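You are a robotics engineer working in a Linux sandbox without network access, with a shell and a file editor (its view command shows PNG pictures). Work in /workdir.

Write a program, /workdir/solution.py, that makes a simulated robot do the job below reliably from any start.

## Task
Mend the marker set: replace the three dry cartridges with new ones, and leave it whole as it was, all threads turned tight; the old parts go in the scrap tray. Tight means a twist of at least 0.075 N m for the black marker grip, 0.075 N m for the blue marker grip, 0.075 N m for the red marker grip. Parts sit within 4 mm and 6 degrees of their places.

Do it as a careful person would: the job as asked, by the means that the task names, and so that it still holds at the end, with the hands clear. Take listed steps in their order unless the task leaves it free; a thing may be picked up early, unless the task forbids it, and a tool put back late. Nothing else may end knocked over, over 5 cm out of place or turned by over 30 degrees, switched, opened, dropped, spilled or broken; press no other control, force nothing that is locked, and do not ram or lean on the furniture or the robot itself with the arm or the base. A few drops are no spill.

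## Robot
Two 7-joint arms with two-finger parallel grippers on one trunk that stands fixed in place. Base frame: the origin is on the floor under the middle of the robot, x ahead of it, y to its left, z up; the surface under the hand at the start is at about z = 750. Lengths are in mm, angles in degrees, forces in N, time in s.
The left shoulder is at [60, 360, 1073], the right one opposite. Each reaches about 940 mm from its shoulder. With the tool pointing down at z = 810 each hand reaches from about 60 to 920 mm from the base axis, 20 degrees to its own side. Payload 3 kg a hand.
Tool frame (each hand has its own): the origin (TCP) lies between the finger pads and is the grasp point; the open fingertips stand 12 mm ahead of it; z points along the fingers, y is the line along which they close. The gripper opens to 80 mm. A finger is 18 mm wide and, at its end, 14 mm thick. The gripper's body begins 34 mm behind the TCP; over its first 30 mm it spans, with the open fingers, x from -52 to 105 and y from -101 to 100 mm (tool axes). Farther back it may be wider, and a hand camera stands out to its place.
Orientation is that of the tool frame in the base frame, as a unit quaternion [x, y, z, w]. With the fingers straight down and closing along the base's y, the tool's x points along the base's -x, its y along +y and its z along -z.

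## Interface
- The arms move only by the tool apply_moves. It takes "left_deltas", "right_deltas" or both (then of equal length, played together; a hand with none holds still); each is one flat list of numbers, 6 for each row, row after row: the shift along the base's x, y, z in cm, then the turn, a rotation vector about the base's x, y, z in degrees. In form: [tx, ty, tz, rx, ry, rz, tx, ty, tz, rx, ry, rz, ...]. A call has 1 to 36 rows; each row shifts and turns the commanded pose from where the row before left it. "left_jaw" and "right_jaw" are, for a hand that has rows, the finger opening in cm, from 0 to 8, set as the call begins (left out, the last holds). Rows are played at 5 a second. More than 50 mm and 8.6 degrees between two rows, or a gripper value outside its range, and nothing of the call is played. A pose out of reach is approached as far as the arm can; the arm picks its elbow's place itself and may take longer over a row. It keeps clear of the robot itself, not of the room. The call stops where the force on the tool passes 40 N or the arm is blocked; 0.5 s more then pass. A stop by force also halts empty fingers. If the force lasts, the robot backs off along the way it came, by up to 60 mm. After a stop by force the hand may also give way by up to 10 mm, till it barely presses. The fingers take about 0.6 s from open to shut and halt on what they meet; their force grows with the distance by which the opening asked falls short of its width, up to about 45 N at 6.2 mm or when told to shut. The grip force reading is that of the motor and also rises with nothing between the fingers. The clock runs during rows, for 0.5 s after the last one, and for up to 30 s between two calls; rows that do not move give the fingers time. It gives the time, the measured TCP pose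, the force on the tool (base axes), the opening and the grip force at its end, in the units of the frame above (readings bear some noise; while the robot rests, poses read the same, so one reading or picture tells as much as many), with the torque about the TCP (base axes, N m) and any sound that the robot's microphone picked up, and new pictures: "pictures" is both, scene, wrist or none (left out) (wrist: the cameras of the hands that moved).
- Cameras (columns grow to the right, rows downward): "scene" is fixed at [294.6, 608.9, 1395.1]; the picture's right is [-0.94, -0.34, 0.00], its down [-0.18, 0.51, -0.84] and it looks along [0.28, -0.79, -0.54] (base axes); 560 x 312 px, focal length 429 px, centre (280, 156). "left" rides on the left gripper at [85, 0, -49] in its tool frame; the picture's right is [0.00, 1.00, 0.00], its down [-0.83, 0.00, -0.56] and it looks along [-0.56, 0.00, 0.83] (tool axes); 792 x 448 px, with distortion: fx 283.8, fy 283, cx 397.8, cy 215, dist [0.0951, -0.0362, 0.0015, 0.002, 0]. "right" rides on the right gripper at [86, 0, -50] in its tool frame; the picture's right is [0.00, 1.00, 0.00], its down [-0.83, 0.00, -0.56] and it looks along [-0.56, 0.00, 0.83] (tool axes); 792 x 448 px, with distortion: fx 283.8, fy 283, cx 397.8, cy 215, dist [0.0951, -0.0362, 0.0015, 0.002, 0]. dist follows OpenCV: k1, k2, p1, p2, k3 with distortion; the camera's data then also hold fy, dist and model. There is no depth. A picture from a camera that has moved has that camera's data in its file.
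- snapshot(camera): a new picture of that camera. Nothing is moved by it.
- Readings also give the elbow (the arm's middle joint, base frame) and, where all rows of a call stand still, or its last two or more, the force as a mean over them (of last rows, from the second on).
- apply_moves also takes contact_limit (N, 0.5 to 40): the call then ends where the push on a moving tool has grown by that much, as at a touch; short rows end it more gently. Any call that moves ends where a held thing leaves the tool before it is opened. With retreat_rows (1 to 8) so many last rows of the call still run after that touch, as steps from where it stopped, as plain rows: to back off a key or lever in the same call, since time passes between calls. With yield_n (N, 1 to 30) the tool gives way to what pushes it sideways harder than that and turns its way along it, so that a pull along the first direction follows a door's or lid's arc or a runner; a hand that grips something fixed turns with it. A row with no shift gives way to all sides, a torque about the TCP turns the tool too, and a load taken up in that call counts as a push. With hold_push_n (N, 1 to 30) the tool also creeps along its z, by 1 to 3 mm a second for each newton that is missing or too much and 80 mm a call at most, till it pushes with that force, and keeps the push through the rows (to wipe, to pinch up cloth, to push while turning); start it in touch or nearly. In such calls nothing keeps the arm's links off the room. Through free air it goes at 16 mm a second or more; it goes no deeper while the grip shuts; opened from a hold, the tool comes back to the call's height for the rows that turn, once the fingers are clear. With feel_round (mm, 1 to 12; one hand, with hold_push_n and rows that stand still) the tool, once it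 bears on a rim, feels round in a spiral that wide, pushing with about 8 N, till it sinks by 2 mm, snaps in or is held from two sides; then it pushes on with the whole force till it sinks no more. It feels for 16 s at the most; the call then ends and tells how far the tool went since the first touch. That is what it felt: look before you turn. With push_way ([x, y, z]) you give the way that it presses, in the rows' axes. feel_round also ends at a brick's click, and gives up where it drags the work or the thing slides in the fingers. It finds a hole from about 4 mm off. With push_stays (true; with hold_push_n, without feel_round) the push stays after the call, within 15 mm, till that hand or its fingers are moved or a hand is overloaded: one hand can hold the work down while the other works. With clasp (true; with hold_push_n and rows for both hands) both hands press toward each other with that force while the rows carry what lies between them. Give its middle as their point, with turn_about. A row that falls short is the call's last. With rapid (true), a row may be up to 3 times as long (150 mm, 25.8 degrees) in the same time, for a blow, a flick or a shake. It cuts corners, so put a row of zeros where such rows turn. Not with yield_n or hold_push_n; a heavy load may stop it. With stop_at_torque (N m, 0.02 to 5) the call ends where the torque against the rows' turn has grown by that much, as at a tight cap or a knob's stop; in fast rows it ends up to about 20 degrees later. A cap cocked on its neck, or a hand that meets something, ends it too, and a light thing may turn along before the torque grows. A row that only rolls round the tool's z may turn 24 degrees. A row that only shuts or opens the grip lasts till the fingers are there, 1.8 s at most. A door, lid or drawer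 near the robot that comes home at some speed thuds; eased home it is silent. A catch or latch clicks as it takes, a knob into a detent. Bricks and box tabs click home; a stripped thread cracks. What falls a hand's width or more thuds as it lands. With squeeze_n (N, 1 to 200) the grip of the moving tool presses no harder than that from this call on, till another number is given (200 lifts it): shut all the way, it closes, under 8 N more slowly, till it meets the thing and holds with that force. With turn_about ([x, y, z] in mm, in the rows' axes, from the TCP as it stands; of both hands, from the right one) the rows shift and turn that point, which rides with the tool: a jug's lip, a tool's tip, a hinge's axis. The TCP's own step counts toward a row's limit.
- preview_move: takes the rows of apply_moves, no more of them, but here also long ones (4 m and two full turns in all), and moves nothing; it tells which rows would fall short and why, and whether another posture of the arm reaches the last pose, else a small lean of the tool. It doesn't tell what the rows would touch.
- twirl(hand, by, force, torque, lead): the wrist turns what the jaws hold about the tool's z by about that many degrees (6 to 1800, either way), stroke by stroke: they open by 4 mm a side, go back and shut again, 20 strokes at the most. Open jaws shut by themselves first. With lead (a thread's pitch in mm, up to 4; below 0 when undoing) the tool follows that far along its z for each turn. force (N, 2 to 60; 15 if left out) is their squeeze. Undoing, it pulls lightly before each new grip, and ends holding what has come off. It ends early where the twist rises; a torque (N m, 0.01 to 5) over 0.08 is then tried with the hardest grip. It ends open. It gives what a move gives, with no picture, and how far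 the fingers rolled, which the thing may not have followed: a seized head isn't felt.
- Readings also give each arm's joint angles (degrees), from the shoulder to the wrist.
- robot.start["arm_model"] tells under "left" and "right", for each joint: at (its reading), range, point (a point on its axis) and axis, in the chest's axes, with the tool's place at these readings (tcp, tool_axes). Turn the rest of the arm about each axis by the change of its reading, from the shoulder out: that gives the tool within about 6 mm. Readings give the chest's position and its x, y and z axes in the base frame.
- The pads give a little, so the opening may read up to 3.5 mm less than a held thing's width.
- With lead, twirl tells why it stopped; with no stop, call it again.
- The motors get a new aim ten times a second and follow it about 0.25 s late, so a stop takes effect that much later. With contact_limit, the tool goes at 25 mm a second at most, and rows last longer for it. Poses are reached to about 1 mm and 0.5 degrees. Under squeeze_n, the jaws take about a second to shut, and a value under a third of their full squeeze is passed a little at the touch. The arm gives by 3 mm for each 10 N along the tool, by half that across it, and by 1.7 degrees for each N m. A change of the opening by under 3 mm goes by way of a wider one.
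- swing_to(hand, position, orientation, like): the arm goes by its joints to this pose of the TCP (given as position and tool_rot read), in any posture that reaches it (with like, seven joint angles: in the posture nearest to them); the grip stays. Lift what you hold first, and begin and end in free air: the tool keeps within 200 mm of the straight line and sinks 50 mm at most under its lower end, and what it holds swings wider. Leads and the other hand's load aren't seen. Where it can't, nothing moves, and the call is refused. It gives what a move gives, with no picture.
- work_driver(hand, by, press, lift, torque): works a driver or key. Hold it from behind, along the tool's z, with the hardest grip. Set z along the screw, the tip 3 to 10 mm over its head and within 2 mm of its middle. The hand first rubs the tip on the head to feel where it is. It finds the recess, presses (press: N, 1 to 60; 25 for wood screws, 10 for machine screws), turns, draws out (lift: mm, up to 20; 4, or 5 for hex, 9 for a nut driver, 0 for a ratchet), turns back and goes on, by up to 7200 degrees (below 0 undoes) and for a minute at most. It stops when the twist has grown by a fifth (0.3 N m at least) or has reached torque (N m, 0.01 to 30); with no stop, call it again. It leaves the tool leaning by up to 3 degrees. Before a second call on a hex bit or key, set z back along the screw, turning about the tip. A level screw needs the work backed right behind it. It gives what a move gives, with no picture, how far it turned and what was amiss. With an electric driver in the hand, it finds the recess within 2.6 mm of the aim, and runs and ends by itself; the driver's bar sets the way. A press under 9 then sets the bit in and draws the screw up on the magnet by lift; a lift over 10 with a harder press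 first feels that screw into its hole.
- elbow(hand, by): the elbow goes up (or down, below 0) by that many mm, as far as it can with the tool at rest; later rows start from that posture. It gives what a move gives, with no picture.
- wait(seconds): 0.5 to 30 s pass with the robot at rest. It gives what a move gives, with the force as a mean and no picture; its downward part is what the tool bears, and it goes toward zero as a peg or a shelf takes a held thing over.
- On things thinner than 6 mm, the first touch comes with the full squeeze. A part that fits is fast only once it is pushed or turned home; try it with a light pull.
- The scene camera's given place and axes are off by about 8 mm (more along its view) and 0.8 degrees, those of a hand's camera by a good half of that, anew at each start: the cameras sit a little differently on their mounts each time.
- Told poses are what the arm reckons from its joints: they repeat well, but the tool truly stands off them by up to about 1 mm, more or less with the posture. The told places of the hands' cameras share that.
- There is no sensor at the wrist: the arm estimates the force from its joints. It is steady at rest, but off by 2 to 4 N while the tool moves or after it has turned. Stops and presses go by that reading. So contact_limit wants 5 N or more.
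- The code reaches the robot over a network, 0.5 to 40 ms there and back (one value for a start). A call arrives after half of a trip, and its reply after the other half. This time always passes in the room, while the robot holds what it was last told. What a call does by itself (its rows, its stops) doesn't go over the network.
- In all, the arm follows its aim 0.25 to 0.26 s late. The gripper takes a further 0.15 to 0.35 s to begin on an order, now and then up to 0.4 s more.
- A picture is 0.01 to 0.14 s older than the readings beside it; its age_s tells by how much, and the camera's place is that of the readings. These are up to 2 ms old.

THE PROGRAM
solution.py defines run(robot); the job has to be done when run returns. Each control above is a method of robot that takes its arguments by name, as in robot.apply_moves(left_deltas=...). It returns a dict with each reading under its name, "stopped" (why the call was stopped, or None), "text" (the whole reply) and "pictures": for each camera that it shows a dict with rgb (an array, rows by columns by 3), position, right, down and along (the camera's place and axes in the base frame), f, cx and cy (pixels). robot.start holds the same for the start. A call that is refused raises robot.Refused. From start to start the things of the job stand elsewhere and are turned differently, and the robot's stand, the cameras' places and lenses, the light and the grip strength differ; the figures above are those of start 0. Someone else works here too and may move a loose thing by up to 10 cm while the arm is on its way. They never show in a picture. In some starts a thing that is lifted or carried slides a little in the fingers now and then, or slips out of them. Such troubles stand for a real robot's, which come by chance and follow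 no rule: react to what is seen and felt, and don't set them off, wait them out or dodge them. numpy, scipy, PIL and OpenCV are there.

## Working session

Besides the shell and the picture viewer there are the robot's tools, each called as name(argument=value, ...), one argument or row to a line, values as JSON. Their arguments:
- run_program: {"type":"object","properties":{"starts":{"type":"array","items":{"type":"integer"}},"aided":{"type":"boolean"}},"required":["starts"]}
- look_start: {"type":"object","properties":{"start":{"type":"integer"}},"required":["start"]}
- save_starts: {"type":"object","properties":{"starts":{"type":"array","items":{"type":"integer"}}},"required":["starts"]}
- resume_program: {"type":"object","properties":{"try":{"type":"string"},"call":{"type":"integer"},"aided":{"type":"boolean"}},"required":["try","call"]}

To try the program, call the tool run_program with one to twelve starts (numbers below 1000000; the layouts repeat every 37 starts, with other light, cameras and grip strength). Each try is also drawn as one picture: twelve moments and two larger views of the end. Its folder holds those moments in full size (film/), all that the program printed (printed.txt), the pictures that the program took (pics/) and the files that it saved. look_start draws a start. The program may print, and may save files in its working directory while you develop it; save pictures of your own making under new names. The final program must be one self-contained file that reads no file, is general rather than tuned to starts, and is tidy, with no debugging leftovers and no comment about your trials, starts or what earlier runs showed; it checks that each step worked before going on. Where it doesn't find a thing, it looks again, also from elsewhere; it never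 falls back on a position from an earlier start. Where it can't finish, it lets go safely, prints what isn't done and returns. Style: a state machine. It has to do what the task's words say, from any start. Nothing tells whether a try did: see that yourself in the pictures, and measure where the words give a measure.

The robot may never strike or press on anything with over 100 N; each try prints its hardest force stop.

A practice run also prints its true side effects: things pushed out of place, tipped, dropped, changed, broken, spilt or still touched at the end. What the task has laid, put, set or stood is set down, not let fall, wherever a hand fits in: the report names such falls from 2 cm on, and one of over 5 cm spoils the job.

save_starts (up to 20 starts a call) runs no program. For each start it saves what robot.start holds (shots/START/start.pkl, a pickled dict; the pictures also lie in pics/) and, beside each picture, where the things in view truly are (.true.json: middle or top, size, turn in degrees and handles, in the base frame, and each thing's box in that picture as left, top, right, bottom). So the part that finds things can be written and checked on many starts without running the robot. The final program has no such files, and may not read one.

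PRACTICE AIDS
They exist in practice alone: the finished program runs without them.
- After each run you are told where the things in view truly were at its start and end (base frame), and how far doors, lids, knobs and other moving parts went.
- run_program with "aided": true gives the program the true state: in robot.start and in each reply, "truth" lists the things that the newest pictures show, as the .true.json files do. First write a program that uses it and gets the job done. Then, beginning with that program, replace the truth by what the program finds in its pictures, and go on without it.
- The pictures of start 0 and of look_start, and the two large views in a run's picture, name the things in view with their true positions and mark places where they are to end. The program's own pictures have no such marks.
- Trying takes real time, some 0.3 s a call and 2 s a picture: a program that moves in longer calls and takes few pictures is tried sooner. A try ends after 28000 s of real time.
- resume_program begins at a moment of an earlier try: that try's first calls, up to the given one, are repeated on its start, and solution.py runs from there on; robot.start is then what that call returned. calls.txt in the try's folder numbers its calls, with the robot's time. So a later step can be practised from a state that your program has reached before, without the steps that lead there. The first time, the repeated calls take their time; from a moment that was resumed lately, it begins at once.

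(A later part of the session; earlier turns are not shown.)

View /workdir/v/a.png

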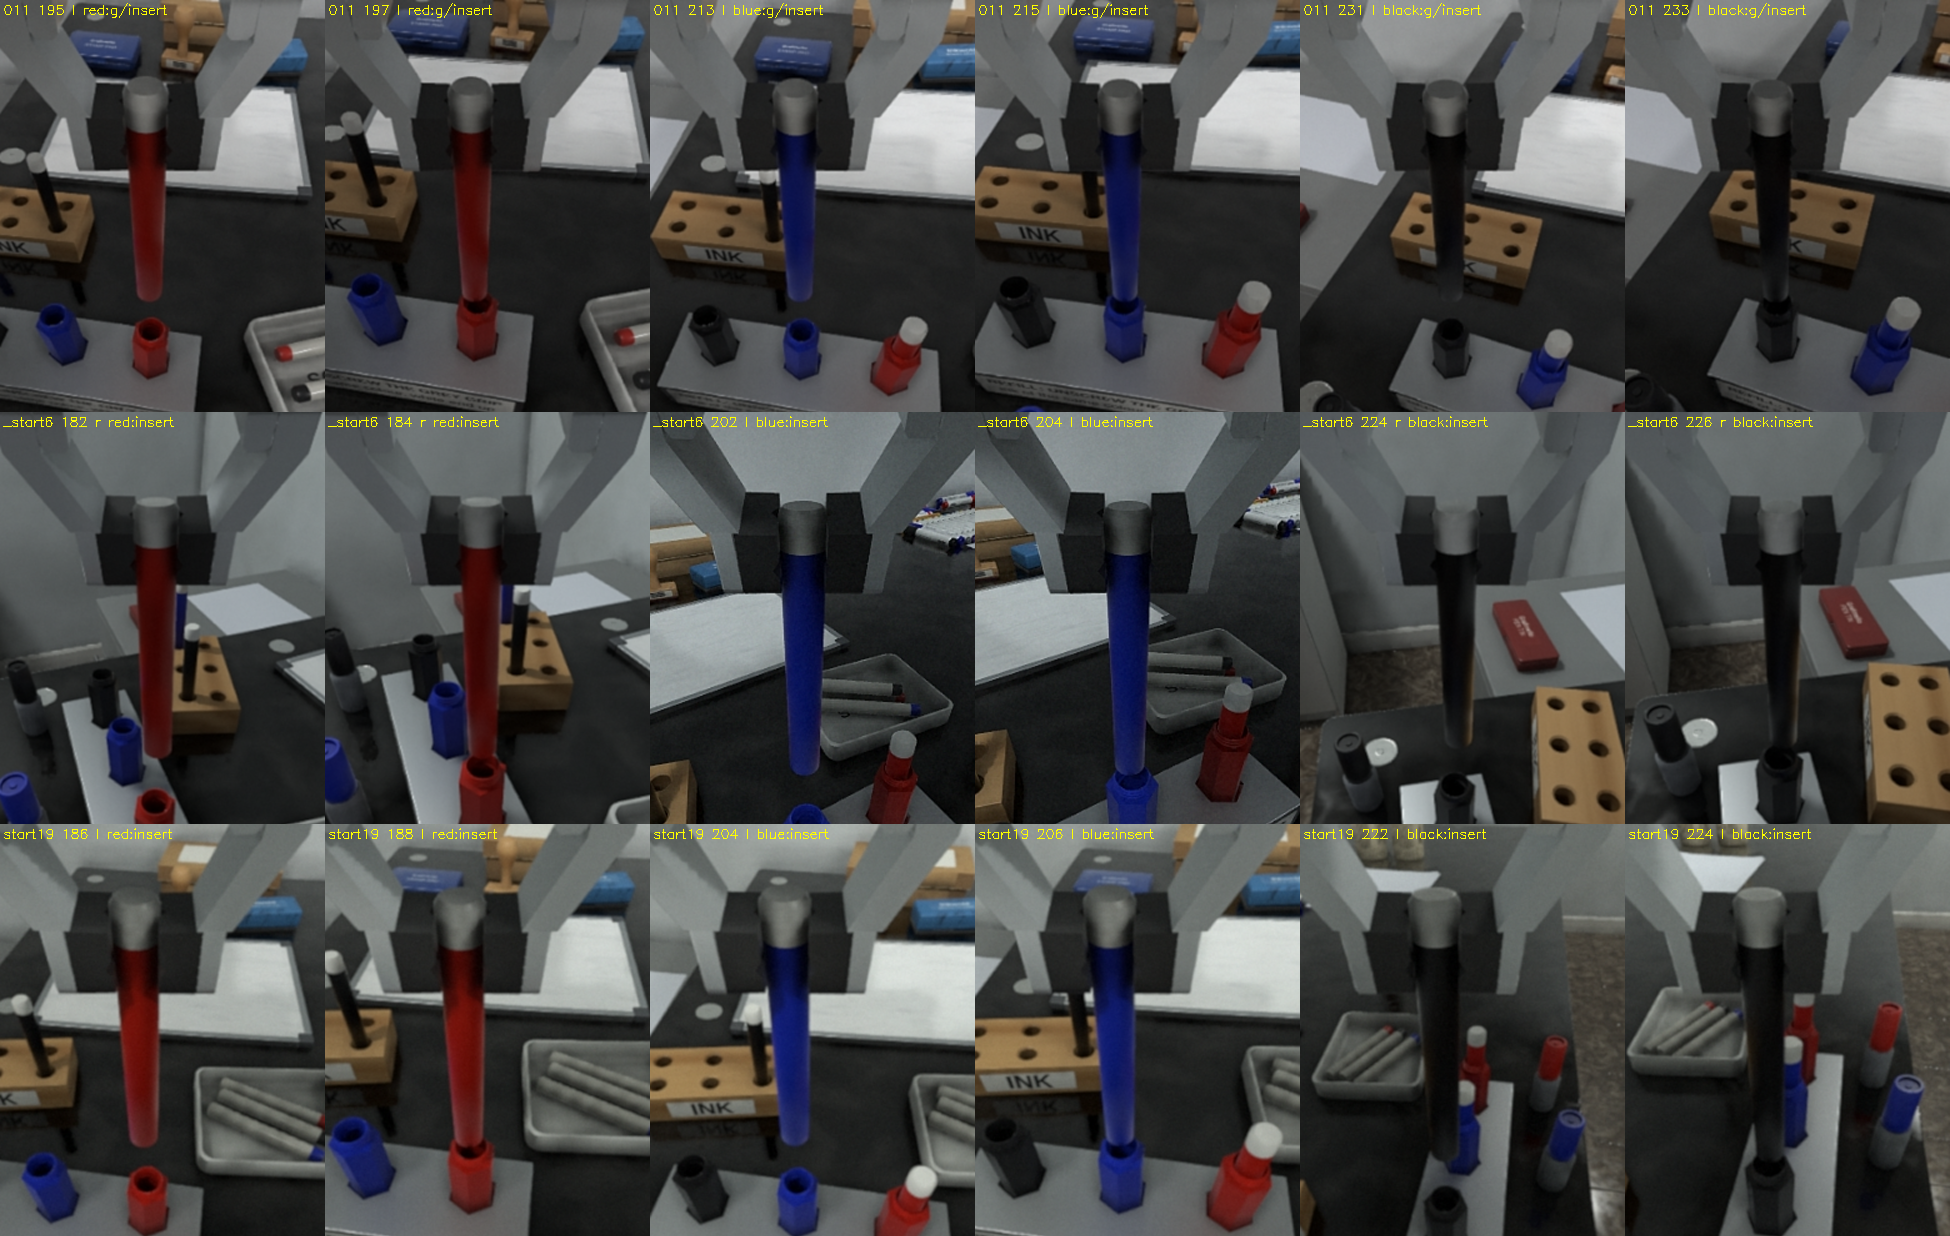

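```bash
cd /workdir && ls -la . src runs && cat build.sh && cat src/10_head.py src/20_plan.py src/30_arm.py
```

```text
.:
total 128
drwxr-xr-x  8 agent agent  4096 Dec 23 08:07 .
drwxr-xr-x 22 root  root   4096 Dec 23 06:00 ..
-rw-r--r--  1 agent agent  1254 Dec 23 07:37 aimerr.py
-rw-r--r--  1 agent agent  2505 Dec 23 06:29 base.py
-rwxr-xr-x  1 agent agent   601 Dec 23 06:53 build.sh
-rw-r--r--  1 agent agent   612 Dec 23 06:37 cam0.py
-rw-r--r--  1 agent agent   632 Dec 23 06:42 layouts.py
-rw-r--r--  1 agent agent   967 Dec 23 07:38 lg.py
-rw-r--r--  1 agent agent   627 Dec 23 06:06 mont.py
drwxr-xr-x  2 agent agent  4096 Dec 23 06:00 pics
-rw-r--r--  1 agent agent   282 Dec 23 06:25 pp.sh
drwxr-xr-x 21 agent agent  4096 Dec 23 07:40 runs
-rw-r--r--  1 agent agent  1257 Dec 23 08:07 sh.py
drwxr-xr-x 29 agent agent  4096 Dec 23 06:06 shots
-rw-r--r--  1 agent agent  1056 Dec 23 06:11 show.py
-rw-r--r--  1 agent agent 47559 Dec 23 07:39 solution.py
drwxr-xr-x  2 agent agent  4096 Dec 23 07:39 src
drwxr-xr-x  3 agent agent  4096 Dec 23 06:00 start0
-rw-r--r--  1 agent agent  3517 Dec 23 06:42 t_plan.py
-rw-r--r--  1 agent agent   699 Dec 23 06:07 tab.py
drwxr-xr-x  2 agent agent  4096 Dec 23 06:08 v

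runs:
total 84
drwxr-xr-x 21 agent agent 4096 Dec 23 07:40 .
drwxr-xr-x  8 agent agent 4096 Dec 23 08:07 ..
drwxr-xr-x  4 agent agent 4096 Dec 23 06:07 003_start0
drwxr-xr-x  4 agent agent 4096 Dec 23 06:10 004_start0
drwxr-xr-x  4 agent agent 4096 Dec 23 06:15 005_start0
drwxr-xr-x  4 agent agent 4096 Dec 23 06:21 006_start0
drwxr-xr-x  4 agent agent 4096 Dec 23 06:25 007_start0
drwxr-xr-x  4 agent agent 4096 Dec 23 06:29 008_start0
drwxr-xr-x  4 agent agent 4096 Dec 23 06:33 009_start0
drwxr-xr-x  4 agent agent 4096 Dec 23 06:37 010_start0
drwxr-xr-x  4 agent agent 4096 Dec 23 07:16 011_start0
drwxr-xr-x  4 agent agent 4096 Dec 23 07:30 012_start1
drwxr-xr-x  4 agent agent 4096 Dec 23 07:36 012_start19
drwxr-xr-x  4 agent agent 4096 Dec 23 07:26 012_start2
drwxr-xr-x  4 agent agent 4096 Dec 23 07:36 012_start6
drwxr-xr-x  4 agent agent 4096 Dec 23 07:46 013_start0
drwxr-xr-x  4 agent agent 4096 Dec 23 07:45 013_start12
drwxr-xr-x  4 agent agent 4096 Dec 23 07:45 013_start19
drwxr-xr-x  4 agent agent 4096 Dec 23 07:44 013_start3
drwxr-xr-x  4 agent agent 4096 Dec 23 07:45 013_start6
drwxr-xr-x  4 agent agent 4096 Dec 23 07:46 013_start7

src:
total 72
drwxr-xr-x 2 agent agent  4096 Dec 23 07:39 .
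drwxr-xr-x 8 agent agent  4096 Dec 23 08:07 ..
-rw-r--r-- 1 agent agent  2592 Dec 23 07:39 10_head.py
-rw-r--r-- 1 agent agent  4721 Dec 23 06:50 20_plan.py
-rw-r--r-- 1 agent agent  5776 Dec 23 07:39 30_arm.py
-rw-r--r-- 1 agent agent  3534 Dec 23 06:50 50_bench.py
-rw-r--r-- 1 agent agent  7505 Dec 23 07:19 60_choice.py
-rw-r--r-- 1 agent agent 13921 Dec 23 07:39 70_job.py
-rw-r--r-- 1 agent agent  3015 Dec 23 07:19 dev_log.py
-rw-r--r-- 1 agent agent  4234 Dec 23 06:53 dev_truth.py
-rw-r--r-- 1 agent agent  2261 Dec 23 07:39 exp_torque.py
#!/bin/bash
# build.sh truth | dev | final
cd /workdir
case $1 in
truth) cat src/10_head.py src/20_plan.py src/30_arm.py src/50_bench.py src/dev_truth.py src/60_choice.py src/70_job.py src/dev_log.py > solution.py;;
dev) cat src/10_head.py src/20_plan.py src/30_arm.py src/40_*.py src/50_bench.py src/55_*.py src/60_choice.py src/70_job.py src/dev_log.py > solution.py;;
final) cat src/10_head.py src/20_plan.py src/30_arm.py src/40_*.py src/50_bench.py src/55_*.py src/60_choice.py src/70_job.py > solution.py;;
esac
python3 -c "import ast;ast.parse(open('solution.py').read())" && wc -l solution.py
"""Refill three markers: grips off, dry cartridges to the tray, new ones in, grips back on and tight.

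Lengths are in mm, angles in degrees, forces in N, twists in N m.  A hand's pose is its TCP, a yaw about the
vertical and a tilt; the fingers always close along a level line.  With yaw 0 and tilt 0 they point down and the
camera is on the robot's side; a positive tilt points them away from the camera's side.
"""
from collections import namedtuple
from enum import Enum

import cv2
import numpy as np
from scipy.spatial.transform import Rotation

UP = np.array([0.0, 0.0, 1.0])
SIDE = {"right": 1, "left": -1}
COLOURS = ("red", "blue", "black")

# Sizes of the parts.  Heights count from the table, or from the part's own foot.
TABLE_GUESS = 750.0
HOLDER_HALF, HOLDER_TOP, HOLDER_SHIFT = (28.0, 90.0), 34.0, -4.0
SOCKET_PITCH = 58.0
SHOULDER, MOUTH, BORE_FLOOR = 73.4, 79.4, 9.4
GRIP_RADIUS, GRIP_GREY, GRIP_LENGTH, CAP_RADIUS = 11.0, 36.5, 70.0, 9.0
THREAD_PITCH, THREAD_TURN = 2.0, 730.0
INK_RADIUS, INK_LENGTH, INK_PLUG, INK_FOOT = 6.0, 95.0, 11.0, 5.0
BLOCK_HALF, BLOCK_TOP = (44.0, 62.0), 30.0
TRAY_HALF, TRAY_RIM, TRAY_FLOOR, TRAY_WALL = (62.5, 50.0), 22.0, 4.0, 3.0

# How the parts are held: the grip by its upper edge with the cap just under the palm, a cartridge near its top.
GRIP_HOLD = 38.5
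INK_HOLD = 86.5
TWIST_NEEDED = 0.075

Pose = namedtuple("Pose", "p yaw tilt")


class Stuck(Exception):
    """A step cannot be carried out."""


def unit(v):
    return v / np.maximum(np.linalg.norm(v, axis=-1, keepdims=True), 1e-9)


def dot(a, b):
    return np.sum(a * b, axis=-1, keepdims=True)


def wrap(angle, period=360.0):
    return (angle + period / 2) % period - period / 2


def heading(yaw):
    """The level unit vector at this yaw."""
    a = np.radians(yaw)
    return np.stack([np.cos(a), np.sin(a), np.zeros_like(a)], -1)


def bearing(v):
    return np.degrees(np.arctan2(v[..., 1], v[..., 0]))


def at_height(p, z):
    return np.array([p[0], p[1], z])


def rotation(vector):
    return Rotation.from_rotvec(vector, degrees=True).as_matrix()


def turned(yaw):
    """Axes, as columns, of a thing that stands upright at this yaw."""
    return np.stack([heading(yaw), heading(yaw + 90.0), UP], -1)


def tool_axes(yaw, tilt):
    """The tool's axes as columns; takes arrays too."""
    yaw, tilt = np.broadcast_arrays(np.asarray(yaw, float), np.asarray(tilt, float))
    ahead, c, s = heading(yaw), np.cos(np.radians(tilt))[..., None], np.sin(np.radians(tilt))[..., None]
    return np.stack([-c * ahead - s * UP, heading(yaw + 90.0), s * ahead - c * UP], -1)


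# ---------------------------------------------------------------------------------------------- reach and clearance

UPPER_ARM, FOREARM, FOREARM_KINK, WRIST_BACK, WRIST_OFFSET = 326.6, 392.8, 12.1, 207.0, 88.0
STRETCH_LIMIT, HOPELESS = 700.0, 100.0
Posture = namedtuple("Posture", "stretch bend roll wrist")
Block = namedtuple("Block", "p yaw half radius top")


def excess(value, limit, scale):
    """A cost that is 0 up to the limit and 1 at one scale beyond it."""
    return (np.maximum(value - limit, 0) / scale) ** 2


def posture(shoulder, side, p, yaw, tilt):
    """The elbow-up posture for these poses: shoulder-to-wrist distance, joints 6 and 7, and the wrist's place."""
    axes = tool_axes(yaw, tilt)
    z = axes[..., 2]
    hub = p - WRIST_BACK * z
    back = unit(shoulder - hub) + UP
    for _ in range(8):
        offset = unit(back - dot(back, z) * z)
        wrist = hub + WRIST_OFFSET * offset
        line = unit(wrist - shoulder)
        span = np.linalg.norm(wrist - shoulder, axis=-1, keepdims=True)
        dip = np.arccos(np.clip((span ** 2 + FOREARM ** 2 - UPPER_ARM ** 2) / (2 * span * FOREARM), -1, 1))
        dip = dip + np.radians(FOREARM_KINK)
        back = np.sin(dip) * unit(UP - dot(UP, line) * line) - np.cos(dip) * line
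    level_roll = side * (bearing(p - shoulder) - yaw)
    roll = -side * np.degrees(np.arctan2(dot(offset, axes[..., 1]), dot(offset, axes[..., 0])))[..., 0]
    bend = np.degrees(np.arcsin(np.clip(dot(back, offset), -1, 1)))[..., 0]
    return Posture(span[..., 0], bend, level_roll + wrap(roll - level_roll), wrist)


def strain(shoulder, side, p, yaw, tilt):
    """How awkward these poses are for the arm: 0 is easy, HOPELESS is out of its range."""
    q = posture(shoulder, side, p, yaw, tilt)
    roll = np.abs(q.roll + 45.0)
    awkward = excess(q.stretch, 660, 20) + excess(35, q.bend, 10) + excess(roll, 100, 15)
    return awkward + excess(q.stretch, STRETCH_LIMIT, 0.8) + excess(12, q.bend, 1) + excess(roll, 145, 1)


def box_skin(low, high, step):
    grids = [np.linspace(a, b, max(2, int(np.ceil((b - a) / step)) + 1)) for a, b in zip(low, high)]
    points = np.stack(np.meshgrid(*grids), -1).reshape(-1, 3)
    return points[np.any(np.isclose(points, low) | np.isclose(points, high), axis=1)]


def finger_boxes(opening):
    """The fingers as boxes in the tool's frame."""
    boxes = []
    for inner, outer, half, z0, z1 in ((0, 14, 9, -6, 12), (8, 22, 10, -20, -6), (10, 26, 11, -34, -20)):
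        near, far = opening / 2 + inner, opening / 2 + outer
        boxes += [((-half, near, z0), (half, far, z1)), ((-half, -far, z0), (half, -near, z1))]
    return boxes


def hand_skin(opening):
    """Points on the fingers, the hand's body, its camera and the last link, in the tool's frame."""
    body = [((-21, -101, -55), (21, 101, -34)), ((-31, -102, -110), (31, 102, -55)), ((-53, -19, -82), (-28, 19, -43))]
    camera = box_skin((-13, -14, -13), (13, 14, 13), 7) @ Rotation.from_euler("y", 34, degrees=True).as_matrix()
    stalk = np.linspace((30, 0, -84), (78, 0, -62), 7)
    link = [46 * heading(a) - z * UP for a in range(0, 360, 20) for z in range(110, 261, 25)]
    return np.vstack([box_skin(*b, 6) for b in finger_boxes(opening)] + [box_skin(*b, 11) for b in body]
                     + [camera + (90, 0, -66), stalk, link])


def column(p, radius, top):
    return Block(p, 0.0, (0.0, 0.0), radius, top)


def gap_to(points, block):
    """Distance of points from an upright block with rounded corners."""
    c, s = np.cos(np.radians(block.yaw)), np.sin(np.radians(block.yaw))
    dx, dy = points[..., 0] - float(block.p[0]), points[..., 1] - float(block.p[1])
    u, v = np.abs(float(c) * dx + float(s) * dy) - block.half[0], np.abs(float(c) * dy - float(s) * dx) - block.half[1]
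    beside = np.hypot(np.maximum(u, 0), np.maximum(v, 0)) + np.minimum(np.maximum(u, v), 0) - block.radius
    return np.maximum(beside, points[..., 2] - float(block.top))


def clearance(shoulder, side, p, yaw, tilt, skin, blocks, table):
    """The least gap between the hand's skin at each pose and the blocks or the table."""
    axes = tool_axes(yaw, tilt).astype(np.float32)
    skin = skin.astype(np.float32) @ np.swapaxes(axes, -1, -2) + np.asarray(p, np.float32)[..., None, :]
    wrist = posture(shoulder, side, p, yaw, tilt).wrist
    gap = np.minimum(skin[..., 2].min(-1), wrist[..., 2] - 75) - table
    for block in blocks:
        gap = np.minimum(gap, np.minimum(gap_to(skin, block).min(-1), gap_to(wrist, block) - 75))
    return gap


def grid(*values):
    """Every combination of the values, as one flat array for each of them."""
    return [g.ravel() for g in np.meshgrid(*[np.asarray(v, float) for v in values])]


# ------------------------------------------------------------------------------------------------------------ the arms

ROW_SHIFT, ROW_TURN, ROW_ROLL, MAX_ROWS = 40.0, 7.6, 22.0, 36


def between(a, b, share):
    return Pose(*(u + share * (v - u) for u, v in zip(a, b)))


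def raised(pose, by):
    return pose._replace(p=pose.p + by * UP)


def steps_along(start, path, shift=ROW_SHIFT, roll=ROW_ROLL):
    """The path cut into poses that lie one row apart."""
    poses = []
    for goal in path:
        swing, tip = goal.yaw - start.yaw, goal.tilt - start.tilt
        way = np.linalg.norm(goal.p - start.p)
        only_rolls = max(abs(start.tilt), abs(goal.tilt)) < 0.3 and way < 2
        count = int(np.ceil(max(way / shift, np.hypot(swing, tip) / (roll if only_rolls else ROW_TURN), 1)))
        poses += [between(start, goal, (k + 1) / count) for k in range(count)]
        start = goal
    return poses


def stacked(poses):
    return Pose(*(np.array(column) for column in zip(*poses)))


class Arm:
    """One arm with its gripper and camera."""

    def __init__(self, robot, name):
        start = robot.start
        self.robot, self.name, self.side = robot, name, SIDE[name]
        self.shoulder = start["chest position"] + start["arm_model"][name]["point"][0] @ np.array(start["chest axes"])
        self.home = Pose(np.array([380.0, -420.0 * self.side, 1100.0]), 0.0, 0.0)
        self.camera_error = np.zeros(6)
        self.read(start)
        self.aim, self.drift = self.pose, np.zeros(6)

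    def read(self, reply):
        self.reply = reply
        p = np.array(reply[f"{self.name}_position"], float)
        self.axes = Rotation.from_quat(reply[f"{self.name}_tool_rot"]).as_matrix()
        rough_yaw = bearing(p - self.shoulder) - self.side * reply[f"{self.name}_joint angles"][6]
        yaw = rough_yaw + wrap(bearing(self.axes[:, 1]) - 90.0 - rough_yaw)
        self.pose = Pose(p, yaw, np.degrees(np.arctan2(self.axes[:, 2] @ heading(yaw), -self.axes[2, 2])))
        self.width = reply[f"{self.name}_grip_width"]

    def strain(self, pose):
        return strain(self.shoulder, self.side, *pose)

    def clearance(self, pose, skin, blocks, table):
        return clearance(self.shoulder, self.side, *pose, skin, blocks, table)

    def rows(self, poses):
        p, axes, rows = self.aim.p + self.drift[:3], rotation(self.drift[3:]) @ tool_axes(*self.aim[1:]), []
        for goal in poses:
            turn = Rotation.from_matrix(tool_axes(*goal[1:]) @ axes.T).as_rotvec(degrees=True)
            rows += [float(v) for v in (*(goal.p - p) / 10, *turn)]
            p, axes = goal.p, tool_axes(*goal[1:])
        return rows

    def note_drift(self):
        """In free air, most of the gap between aim and reading is drift; the next row takes it out."""
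        turn = Rotation.from_matrix(self.axes @ tool_axes(*self.aim[1:]).T).as_rotvec(degrees=True)
        if np.linalg.norm(self.pose.p - self.aim.p) > 4.0 or np.linalg.norm(turn) > 1.2:
            self.aim = self.pose
        else:
            self.drift = 0.7 * np.concatenate([self.pose.p - self.aim.p, turn])

    def send(self, poses, opening=None, **options):
        """Plays one row for each pose and keeps track of the pose that the arm aims at."""
        if opening is not None:
            options[f"{self.name}_jaw"] = opening / 10
        self.read(self.robot.apply_moves(**{f"{self.name}_deltas": self.rows(poses)}, **options))
        self.drift = np.zeros(6)
        if not self.reply["stopped"]:
            self.aim = poses[-1]
            return True
        way = stacked([between(a, b, share) for a, b in zip([self.aim] + poses, poses) for share in np.linspace(0, 1, 51)])
        miss = np.linalg.norm(way.p - self.pose.p, axis=1) + 0.3 * np.hypot(way.yaw - self.pose.yaw, way.tilt - self.pose.tilt)
        self.aim = Pose(*(v[np.argmin(miss)] for v in way)) if miss.min() < 3.0 else self.pose
        return False

    def move(self, *path, shift=ROW_SHIFT, roll=ROW_ROLL, **options):
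        """Follows the path; False if the move was stopped."""
        poses = steps_along(self.aim, path, shift, roll)
        return all(self.send(poses[first:first + MAX_ROWS], **options) for first in range(0, len(poses), MAX_ROWS))

    def can_follow(self, path):
        poses = steps_along(self.aim, path)
        poses = poses[:-1][::len(poses) // (MAX_ROWS - 1) + 1] + poses[-1:]
        return "every row is in reach" in self.robot.preview_move(**{f"{self.name}_deltas": self.rows(poses)})["text"]

    def feel(self, goal, shift=6.0):
        """Goes to the goal by touch; False if something is in the way.  A touch counts when it repeats."""
        origin, touched = self.aim, None
        for attempt in range(6):
            if self.move(goal, shift=shift, contact_limit=5 + attempt // 2):
                return True
            if touched is not None and np.linalg.norm(self.pose.p - touched) < 1.2:
                break
            touched, shift = self.pose.p, 2.0
            self.move(between(self.aim, origin, min(1.0, 3.0 / max(np.linalg.norm(touched - origin.p), 0.1))))
        return False

    def open(self, opening):
        self.send([self.aim], opening)

    def shut(self, force):
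        self.send([self.aim] * 2, 0.0, squeeze_n=force)

    def twist(self):
        """The mean twist about the vertical on the resting tool; only differences at one pose mean anything."""
        readings = []
        for _ in range(3):
            self.read(self.robot.wait(seconds=0.5))
            readings.append(self.reply[f"{self.name}_moment"][2])
        return float(np.mean(readings))

    def look(self):
        self.send([self.aim], pictures="wrist")
        self.note_drift()
        return View(self.reply["pictures"][self.name], self)
```

```bash
cd /workdir && cat src/50_bench.py src/60_choice.py
```

```text
# ---------------------------------------------------------------------------------------------- what is on the table

Spot = namedtuple("Spot", "p yaw")
Hold = namedtuple("Hold", "foot axis")


class Stick:
    """A marker's grip with its cap, or a cartridge: a round thing with a foot and an axis."""

    def __init__(self, kind, colour):
        self.kind, self.colour = kind, colour
        self.name = f"{colour} {kind}" + (" cartridge" if kind != "grip" else "")
        self.length, self.radius, self.hold = ((GRIP_LENGTH, GRIP_RADIUS, GRIP_HOLD) if kind == "grip"
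                                               else (INK_LENGTH, INK_RADIUS, INK_HOLD))
        self.place = "block" if kind == "new" else "barrel"
        self.foot, self.axis = None, UP

    @property
    def upright(self):
        return self.axis[2] > 0.95

    def block(self, trim=0.0):
        if self.upright:
            return column(self.foot, self.radius, self.foot[2] + self.length - trim)
        middle = self.foot + self.axis * self.length / 2
        return Block(middle, bearing(self.axis), (self.length / 2 * np.hypot(*self.axis[:2]), 0.0), self.radius,
                     middle[2] + self.length / 2 * abs(self.axis[2]) + self.radius)


class Marker:
    def __init__(self, colour):
        self.colour, self.socket, self.tight = colour, 0.0, False
        self.grip, self.dry, self.new = (Stick(kind, colour) for kind in ("grip", "dry", "new"))


class Bench:
    """Where everything was last seen."""

    def __init__(self):
        self.table = TABLE_GUESS
        self.holder = self.tray = self.ink_block = None
        self.markers = [Marker(colour) for colour in COLOURS]
        self.sticks = [stick for m in self.markers for stick in (m.grip, m.dry, m.new)]

    def by_holder(self, ahead, left, up=0.0):
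        return at_height(self.holder.p, self.table) + turned(self.holder.yaw) @ (ahead, left, up)

    def seat(self, marker, stick):
        """Where the stick's foot is when it is home in its marker."""
        return self.by_holder(0.0, marker.socket, SHOULDER if stick.kind == "grip" else BORE_FLOOR)

    def settle_sticks(self):
        for marker in self.markers:
            for stick in (marker.grip, marker.dry, marker.new):
                if stick.place == "barrel":
                    stick.foot, stick.axis = self.seat(marker, stick), UP

    def blocks(self, skip=(), trim=0.0):
        """Everything that a hand must keep clear of.  Upright grips count as lower by trim."""
        found = [Block(self.by_holder(HOLDER_SHIFT, 0.0), self.holder.yaw, HOLDER_HALF, 0.0, self.table + HOLDER_TOP)]
        for marker in self.markers:
            socket = self.by_holder(0.0, marker.socket)
            found += [column(socket, 12.0, self.table + SHOULDER), column(socket, 8.5, self.table + MOUTH)]
        found += [stick.block(trim * (stick.kind == "grip")) for stick in self.sticks
                  if stick not in skip and stick.place != "hand" and stick.foot is not None]
        if self.ink_block is not None:
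            found.append(Block(*self.ink_block, BLOCK_HALF, 0.0, self.table + BLOCK_TOP))
        if self.tray is not None:
            axes, (a, b), wall = turned(self.tray.yaw), TRAY_HALF, TRAY_WALL / 2
            for sign in (1, -1):
                for offset, half in (((sign * (a - wall), 0, 0), (wall, b)), ((0, sign * (b - wall), 0), (a, wall))):
                    found.append(Block(self.tray.p + axes @ offset, self.tray.yaw, half, 0.0, self.table + TRAY_RIM))
        return found


# ------------------------------------------------------------------------------------------- choosing poses and routes

YAWS = np.arange(-100.0, 241.0, 10.0)
GRIP_OPENING, INK_OPENING, LET_GO_OPENING = 33.0, 27.0, 20.0
HALF_STROKE = 130.0
Choice = namedtuple("Choice", "cost arm pose")


def held_at(stick, angle):
    """The hold of a stick that is upright when the hand's tilt equals the angle."""
    axis = -np.array([np.sin(np.radians(angle)), 0.0, np.cos(np.radians(angle))])
    return Hold(-stick.hold * axis, axis)


def angle_of(hold):
    return np.degrees(np.arctan2(-hold.axis[0], -hold.axis[2]))


def pose_for(hold, foot, yaw, lean=0.0):
    """The pose that brings the held stick's foot there, its top leaning away from the camera's side by lean."""
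    tilt = angle_of(hold) - lean + np.zeros_like(yaw)
    return Pose(foot - tool_axes(yaw, tilt) @ hold.foot, yaw, tilt)


def stick_skin(stick, hold):
    across = np.cross(hold.axis, (0.0, 1.0, 0.0))
    ring = [stick.radius * (c * across + s * np.array([0.0, 1.0, 0.0])) for c, s, _ in heading(np.arange(0, 360, 45))]
    return np.array([hold.foot + along * hold.axis + r for along in np.linspace(0, stick.length, 9) for r in ring])


def best_of(choices):
    return min(choices, key=lambda choice: choice.cost)


class Planner:
    """Picks the hand and the pose for each step: within easy reach and clear of everything else."""

    def __init__(self, bench, arms):
        self.bench, self.arms = bench, arms

    def cheapest(self, arm, poses, opening, blocks, lift, extra=0.0, floor=0.0):
        """The best of these poses for a hand that comes down on it from lift above."""
        cost = np.maximum(arm.strain(poses), arm.strain(raised(poses, lift))) + extra
        near = np.flatnonzero(cost < HOPELESS)
        if len(near):
            gap = arm.clearance(Pose(*(v[near] for v in poses)), hand_skin(opening), blocks, self.bench.table + floor)
            cost[near] += excess(12, gap, 4) + excess(4, gap, 0.25)
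        best = np.argmin(cost)
        return Choice(cost[best], arm, Pose(*(v[best] for v in poses)))

    def grasp(self, arm, stick, angle):
        """The best way for this arm to grip the stick at this angle."""
        grip = stick.kind == "grip"
        blocks = self.bench.blocks(skip=[stick], trim=8.0 * grip)
        p = stick.foot + stick.hold * stick.axis
        yaw = arm.side * YAWS
        poses = Pose(np.tile(p, (len(yaw), 1)), yaw, np.full(len(yaw), float(angle)))
        return self.cheapest(arm, poses, GRIP_OPENING if grip else INK_OPENING, blocks, 100.0)

    def seating(self, arm, marker, stick, hold):
        """The best pose that puts the held stick into or onto its marker."""
        grip = stick.kind == "grip"
        poses = pose_for(hold, self.bench.seat(marker, stick), arm.side * YAWS)
        blocks = self.bench.blocks(skip=[stick] + [marker.new, marker.dry] * grip, trim=8.0 * grip)
        return self.cheapest(arm, poses, GRIP_OPENING if grip else LET_GO_OPENING, blocks, 50.0 if grip else 100.0)

    def screwing(self, arm, marker):
        """The upright pose in the middle of the wrist's range, over the marker."""
        p = self.bench.seat(marker, marker.grip) + GRIP_HOLD * UP
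        pose = Pose(p, bearing(p - arm.shoulder) + 45.0 * arm.side, 0.0)
        return Choice(float(arm.strain(raised(pose, 60.0))) + np.linalg.norm(p - arm.shoulder) / 1000, arm, pose)

    def parking(self, arm, marker, hold):
        """The best place to stand the grip, on the strip of table before the holder."""
        bench = self.bench
        ahead, left, yaw = grid((-60, -64, -68), np.arange(-136, 113, 8), np.arange(-30, 31, 15) + bench.holder.yaw)
        feet = bench.by_holder(0.0, 0.0) + np.stack([ahead, left, 0 * left], -1) @ turned(bench.holder.yaw).T
        extra = ((ahead + 60) / 8) ** 2 + ((left - 1.4 * marker.socket) / 30) ** 2
        for other in bench.sticks:
            if other.place == "table":
                extra += excess(66, gap_to(feet, other.block()) + other.radius, 3)
        return self.cheapest(arm, pose_for(hold, feet, yaw), GRIP_OPENING,
                             bench.blocks(skip=[marker.grip], trim=8.0), 120.0, extra)

    def scrapping(self, arm, stick, hold):
        """The best pose that lays the held cartridge in the tray, its foot on the floor and its top a little above."""
        tray, way = self.bench.tray, np.sign(angle_of(hold))
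        turn, slope, lane = grid(np.arange(-360, 361, 15), (14, 18, 22, 30, 45), np.arange(-27, 28, 9))
        yaw = wrap(tray.yaw, 180.0) + turn
        along, across = np.abs(heading(turn)[:, :2]).T
        room = np.array(TRAY_HALF) - TRAY_WALL - 5.0
        fits = ((INK_LENGTH / 2 * along + INK_RADIUS * across < room[0])
                & (np.abs(lane) + INK_LENGTH / 2 * across + INK_RADIUS * along < room[1]))
        yaw, slope, lane = yaw[fits], slope[fits], lane[fits]
        middle = at_height(tray.p, self.bench.table + TRAY_FLOOR + INK_RADIUS) + lane[:, None] * heading(tray.yaw + 90.0)
        half = way * heading(yaw) * INK_LENGTH / 2
        extra = ((slope - 14) / 5) ** 2 + ((27 - np.abs(lane)) / 27) ** 2
        for other in self.bench.sticks:
            if other.place == "tray":
                gaps = [gap_to(middle + share * half, other.block()) for share in np.linspace(-1, 1, 7)]
                extra += excess(14, np.maximum(np.min(gaps, axis=0), 0), 4)
        poses = pose_for(hold, middle - half + 1.5 * UP, yaw, way * (90.0 - slope))
        return self.cheapest(arm, poses, LET_GO_OPENING, self.bench.blocks(skip=[stick]), 110.0, extra)

    def fetching(self, stick, angles, setting_down):
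        """The best grasp, counting what it then costs to set the stick down."""
        choices = []
        for arm in self.arms:
            for angle, extra in angles:
                grasp = self.grasp(arm, stick, angle)
                if grasp.cost < HOPELESS:
                    grasp = grasp._replace(cost=grasp.cost + extra + setting_down(arm, held_at(stick, angle)).cost)
                choices.append(grasp)
        return best_of(choices)

    def routes(self, arm, goal, skin):
        """Ways to the goal, best first: up, across above everything, and down."""
        here, blocks, found = arm.aim, self.bench.blocks() if self.bench.holder else [], []
        inward = unit(at_height(arm.shoulder - (here.p + goal.p) / 2, 0.0))
        for pull, straighten in ((0, False), (70, False), (0, True), (70, True), (150, True)):
            for height in self.bench.table + np.arange(130.0, 400.0, 15.0):
                first = here._replace(p=at_height(here.p, max(here.p[2], height)))
                last = goal._replace(p=at_height(goal.p, max(goal.p[2], height)))
                if straighten:
                    via = [Pose(end.p + pull * inward, end.yaw, 0.0) for end in (first, last)]
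                else:
                    via = [raised(between(first, last, 0.5), 0.0)._replace(p=(first.p + last.p) / 2 + pull * inward)]
                crossing = stacked([first] + steps_along(first, via + [last], 20.0))
                if arm.clearance(crossing, skin, blocks, self.bench.table + INK_FOOT + INK_LENGTH).min() > 12.0:
                    path = [first, *via, last, goal]
                    poses = steps_along(here, path)
                    found.append((arm.strain(stacked(poses)).max() + 0.15 * len(poses), path))
                    break
        return [path for _, path in sorted(found, key=lambda route: route[0])]
```

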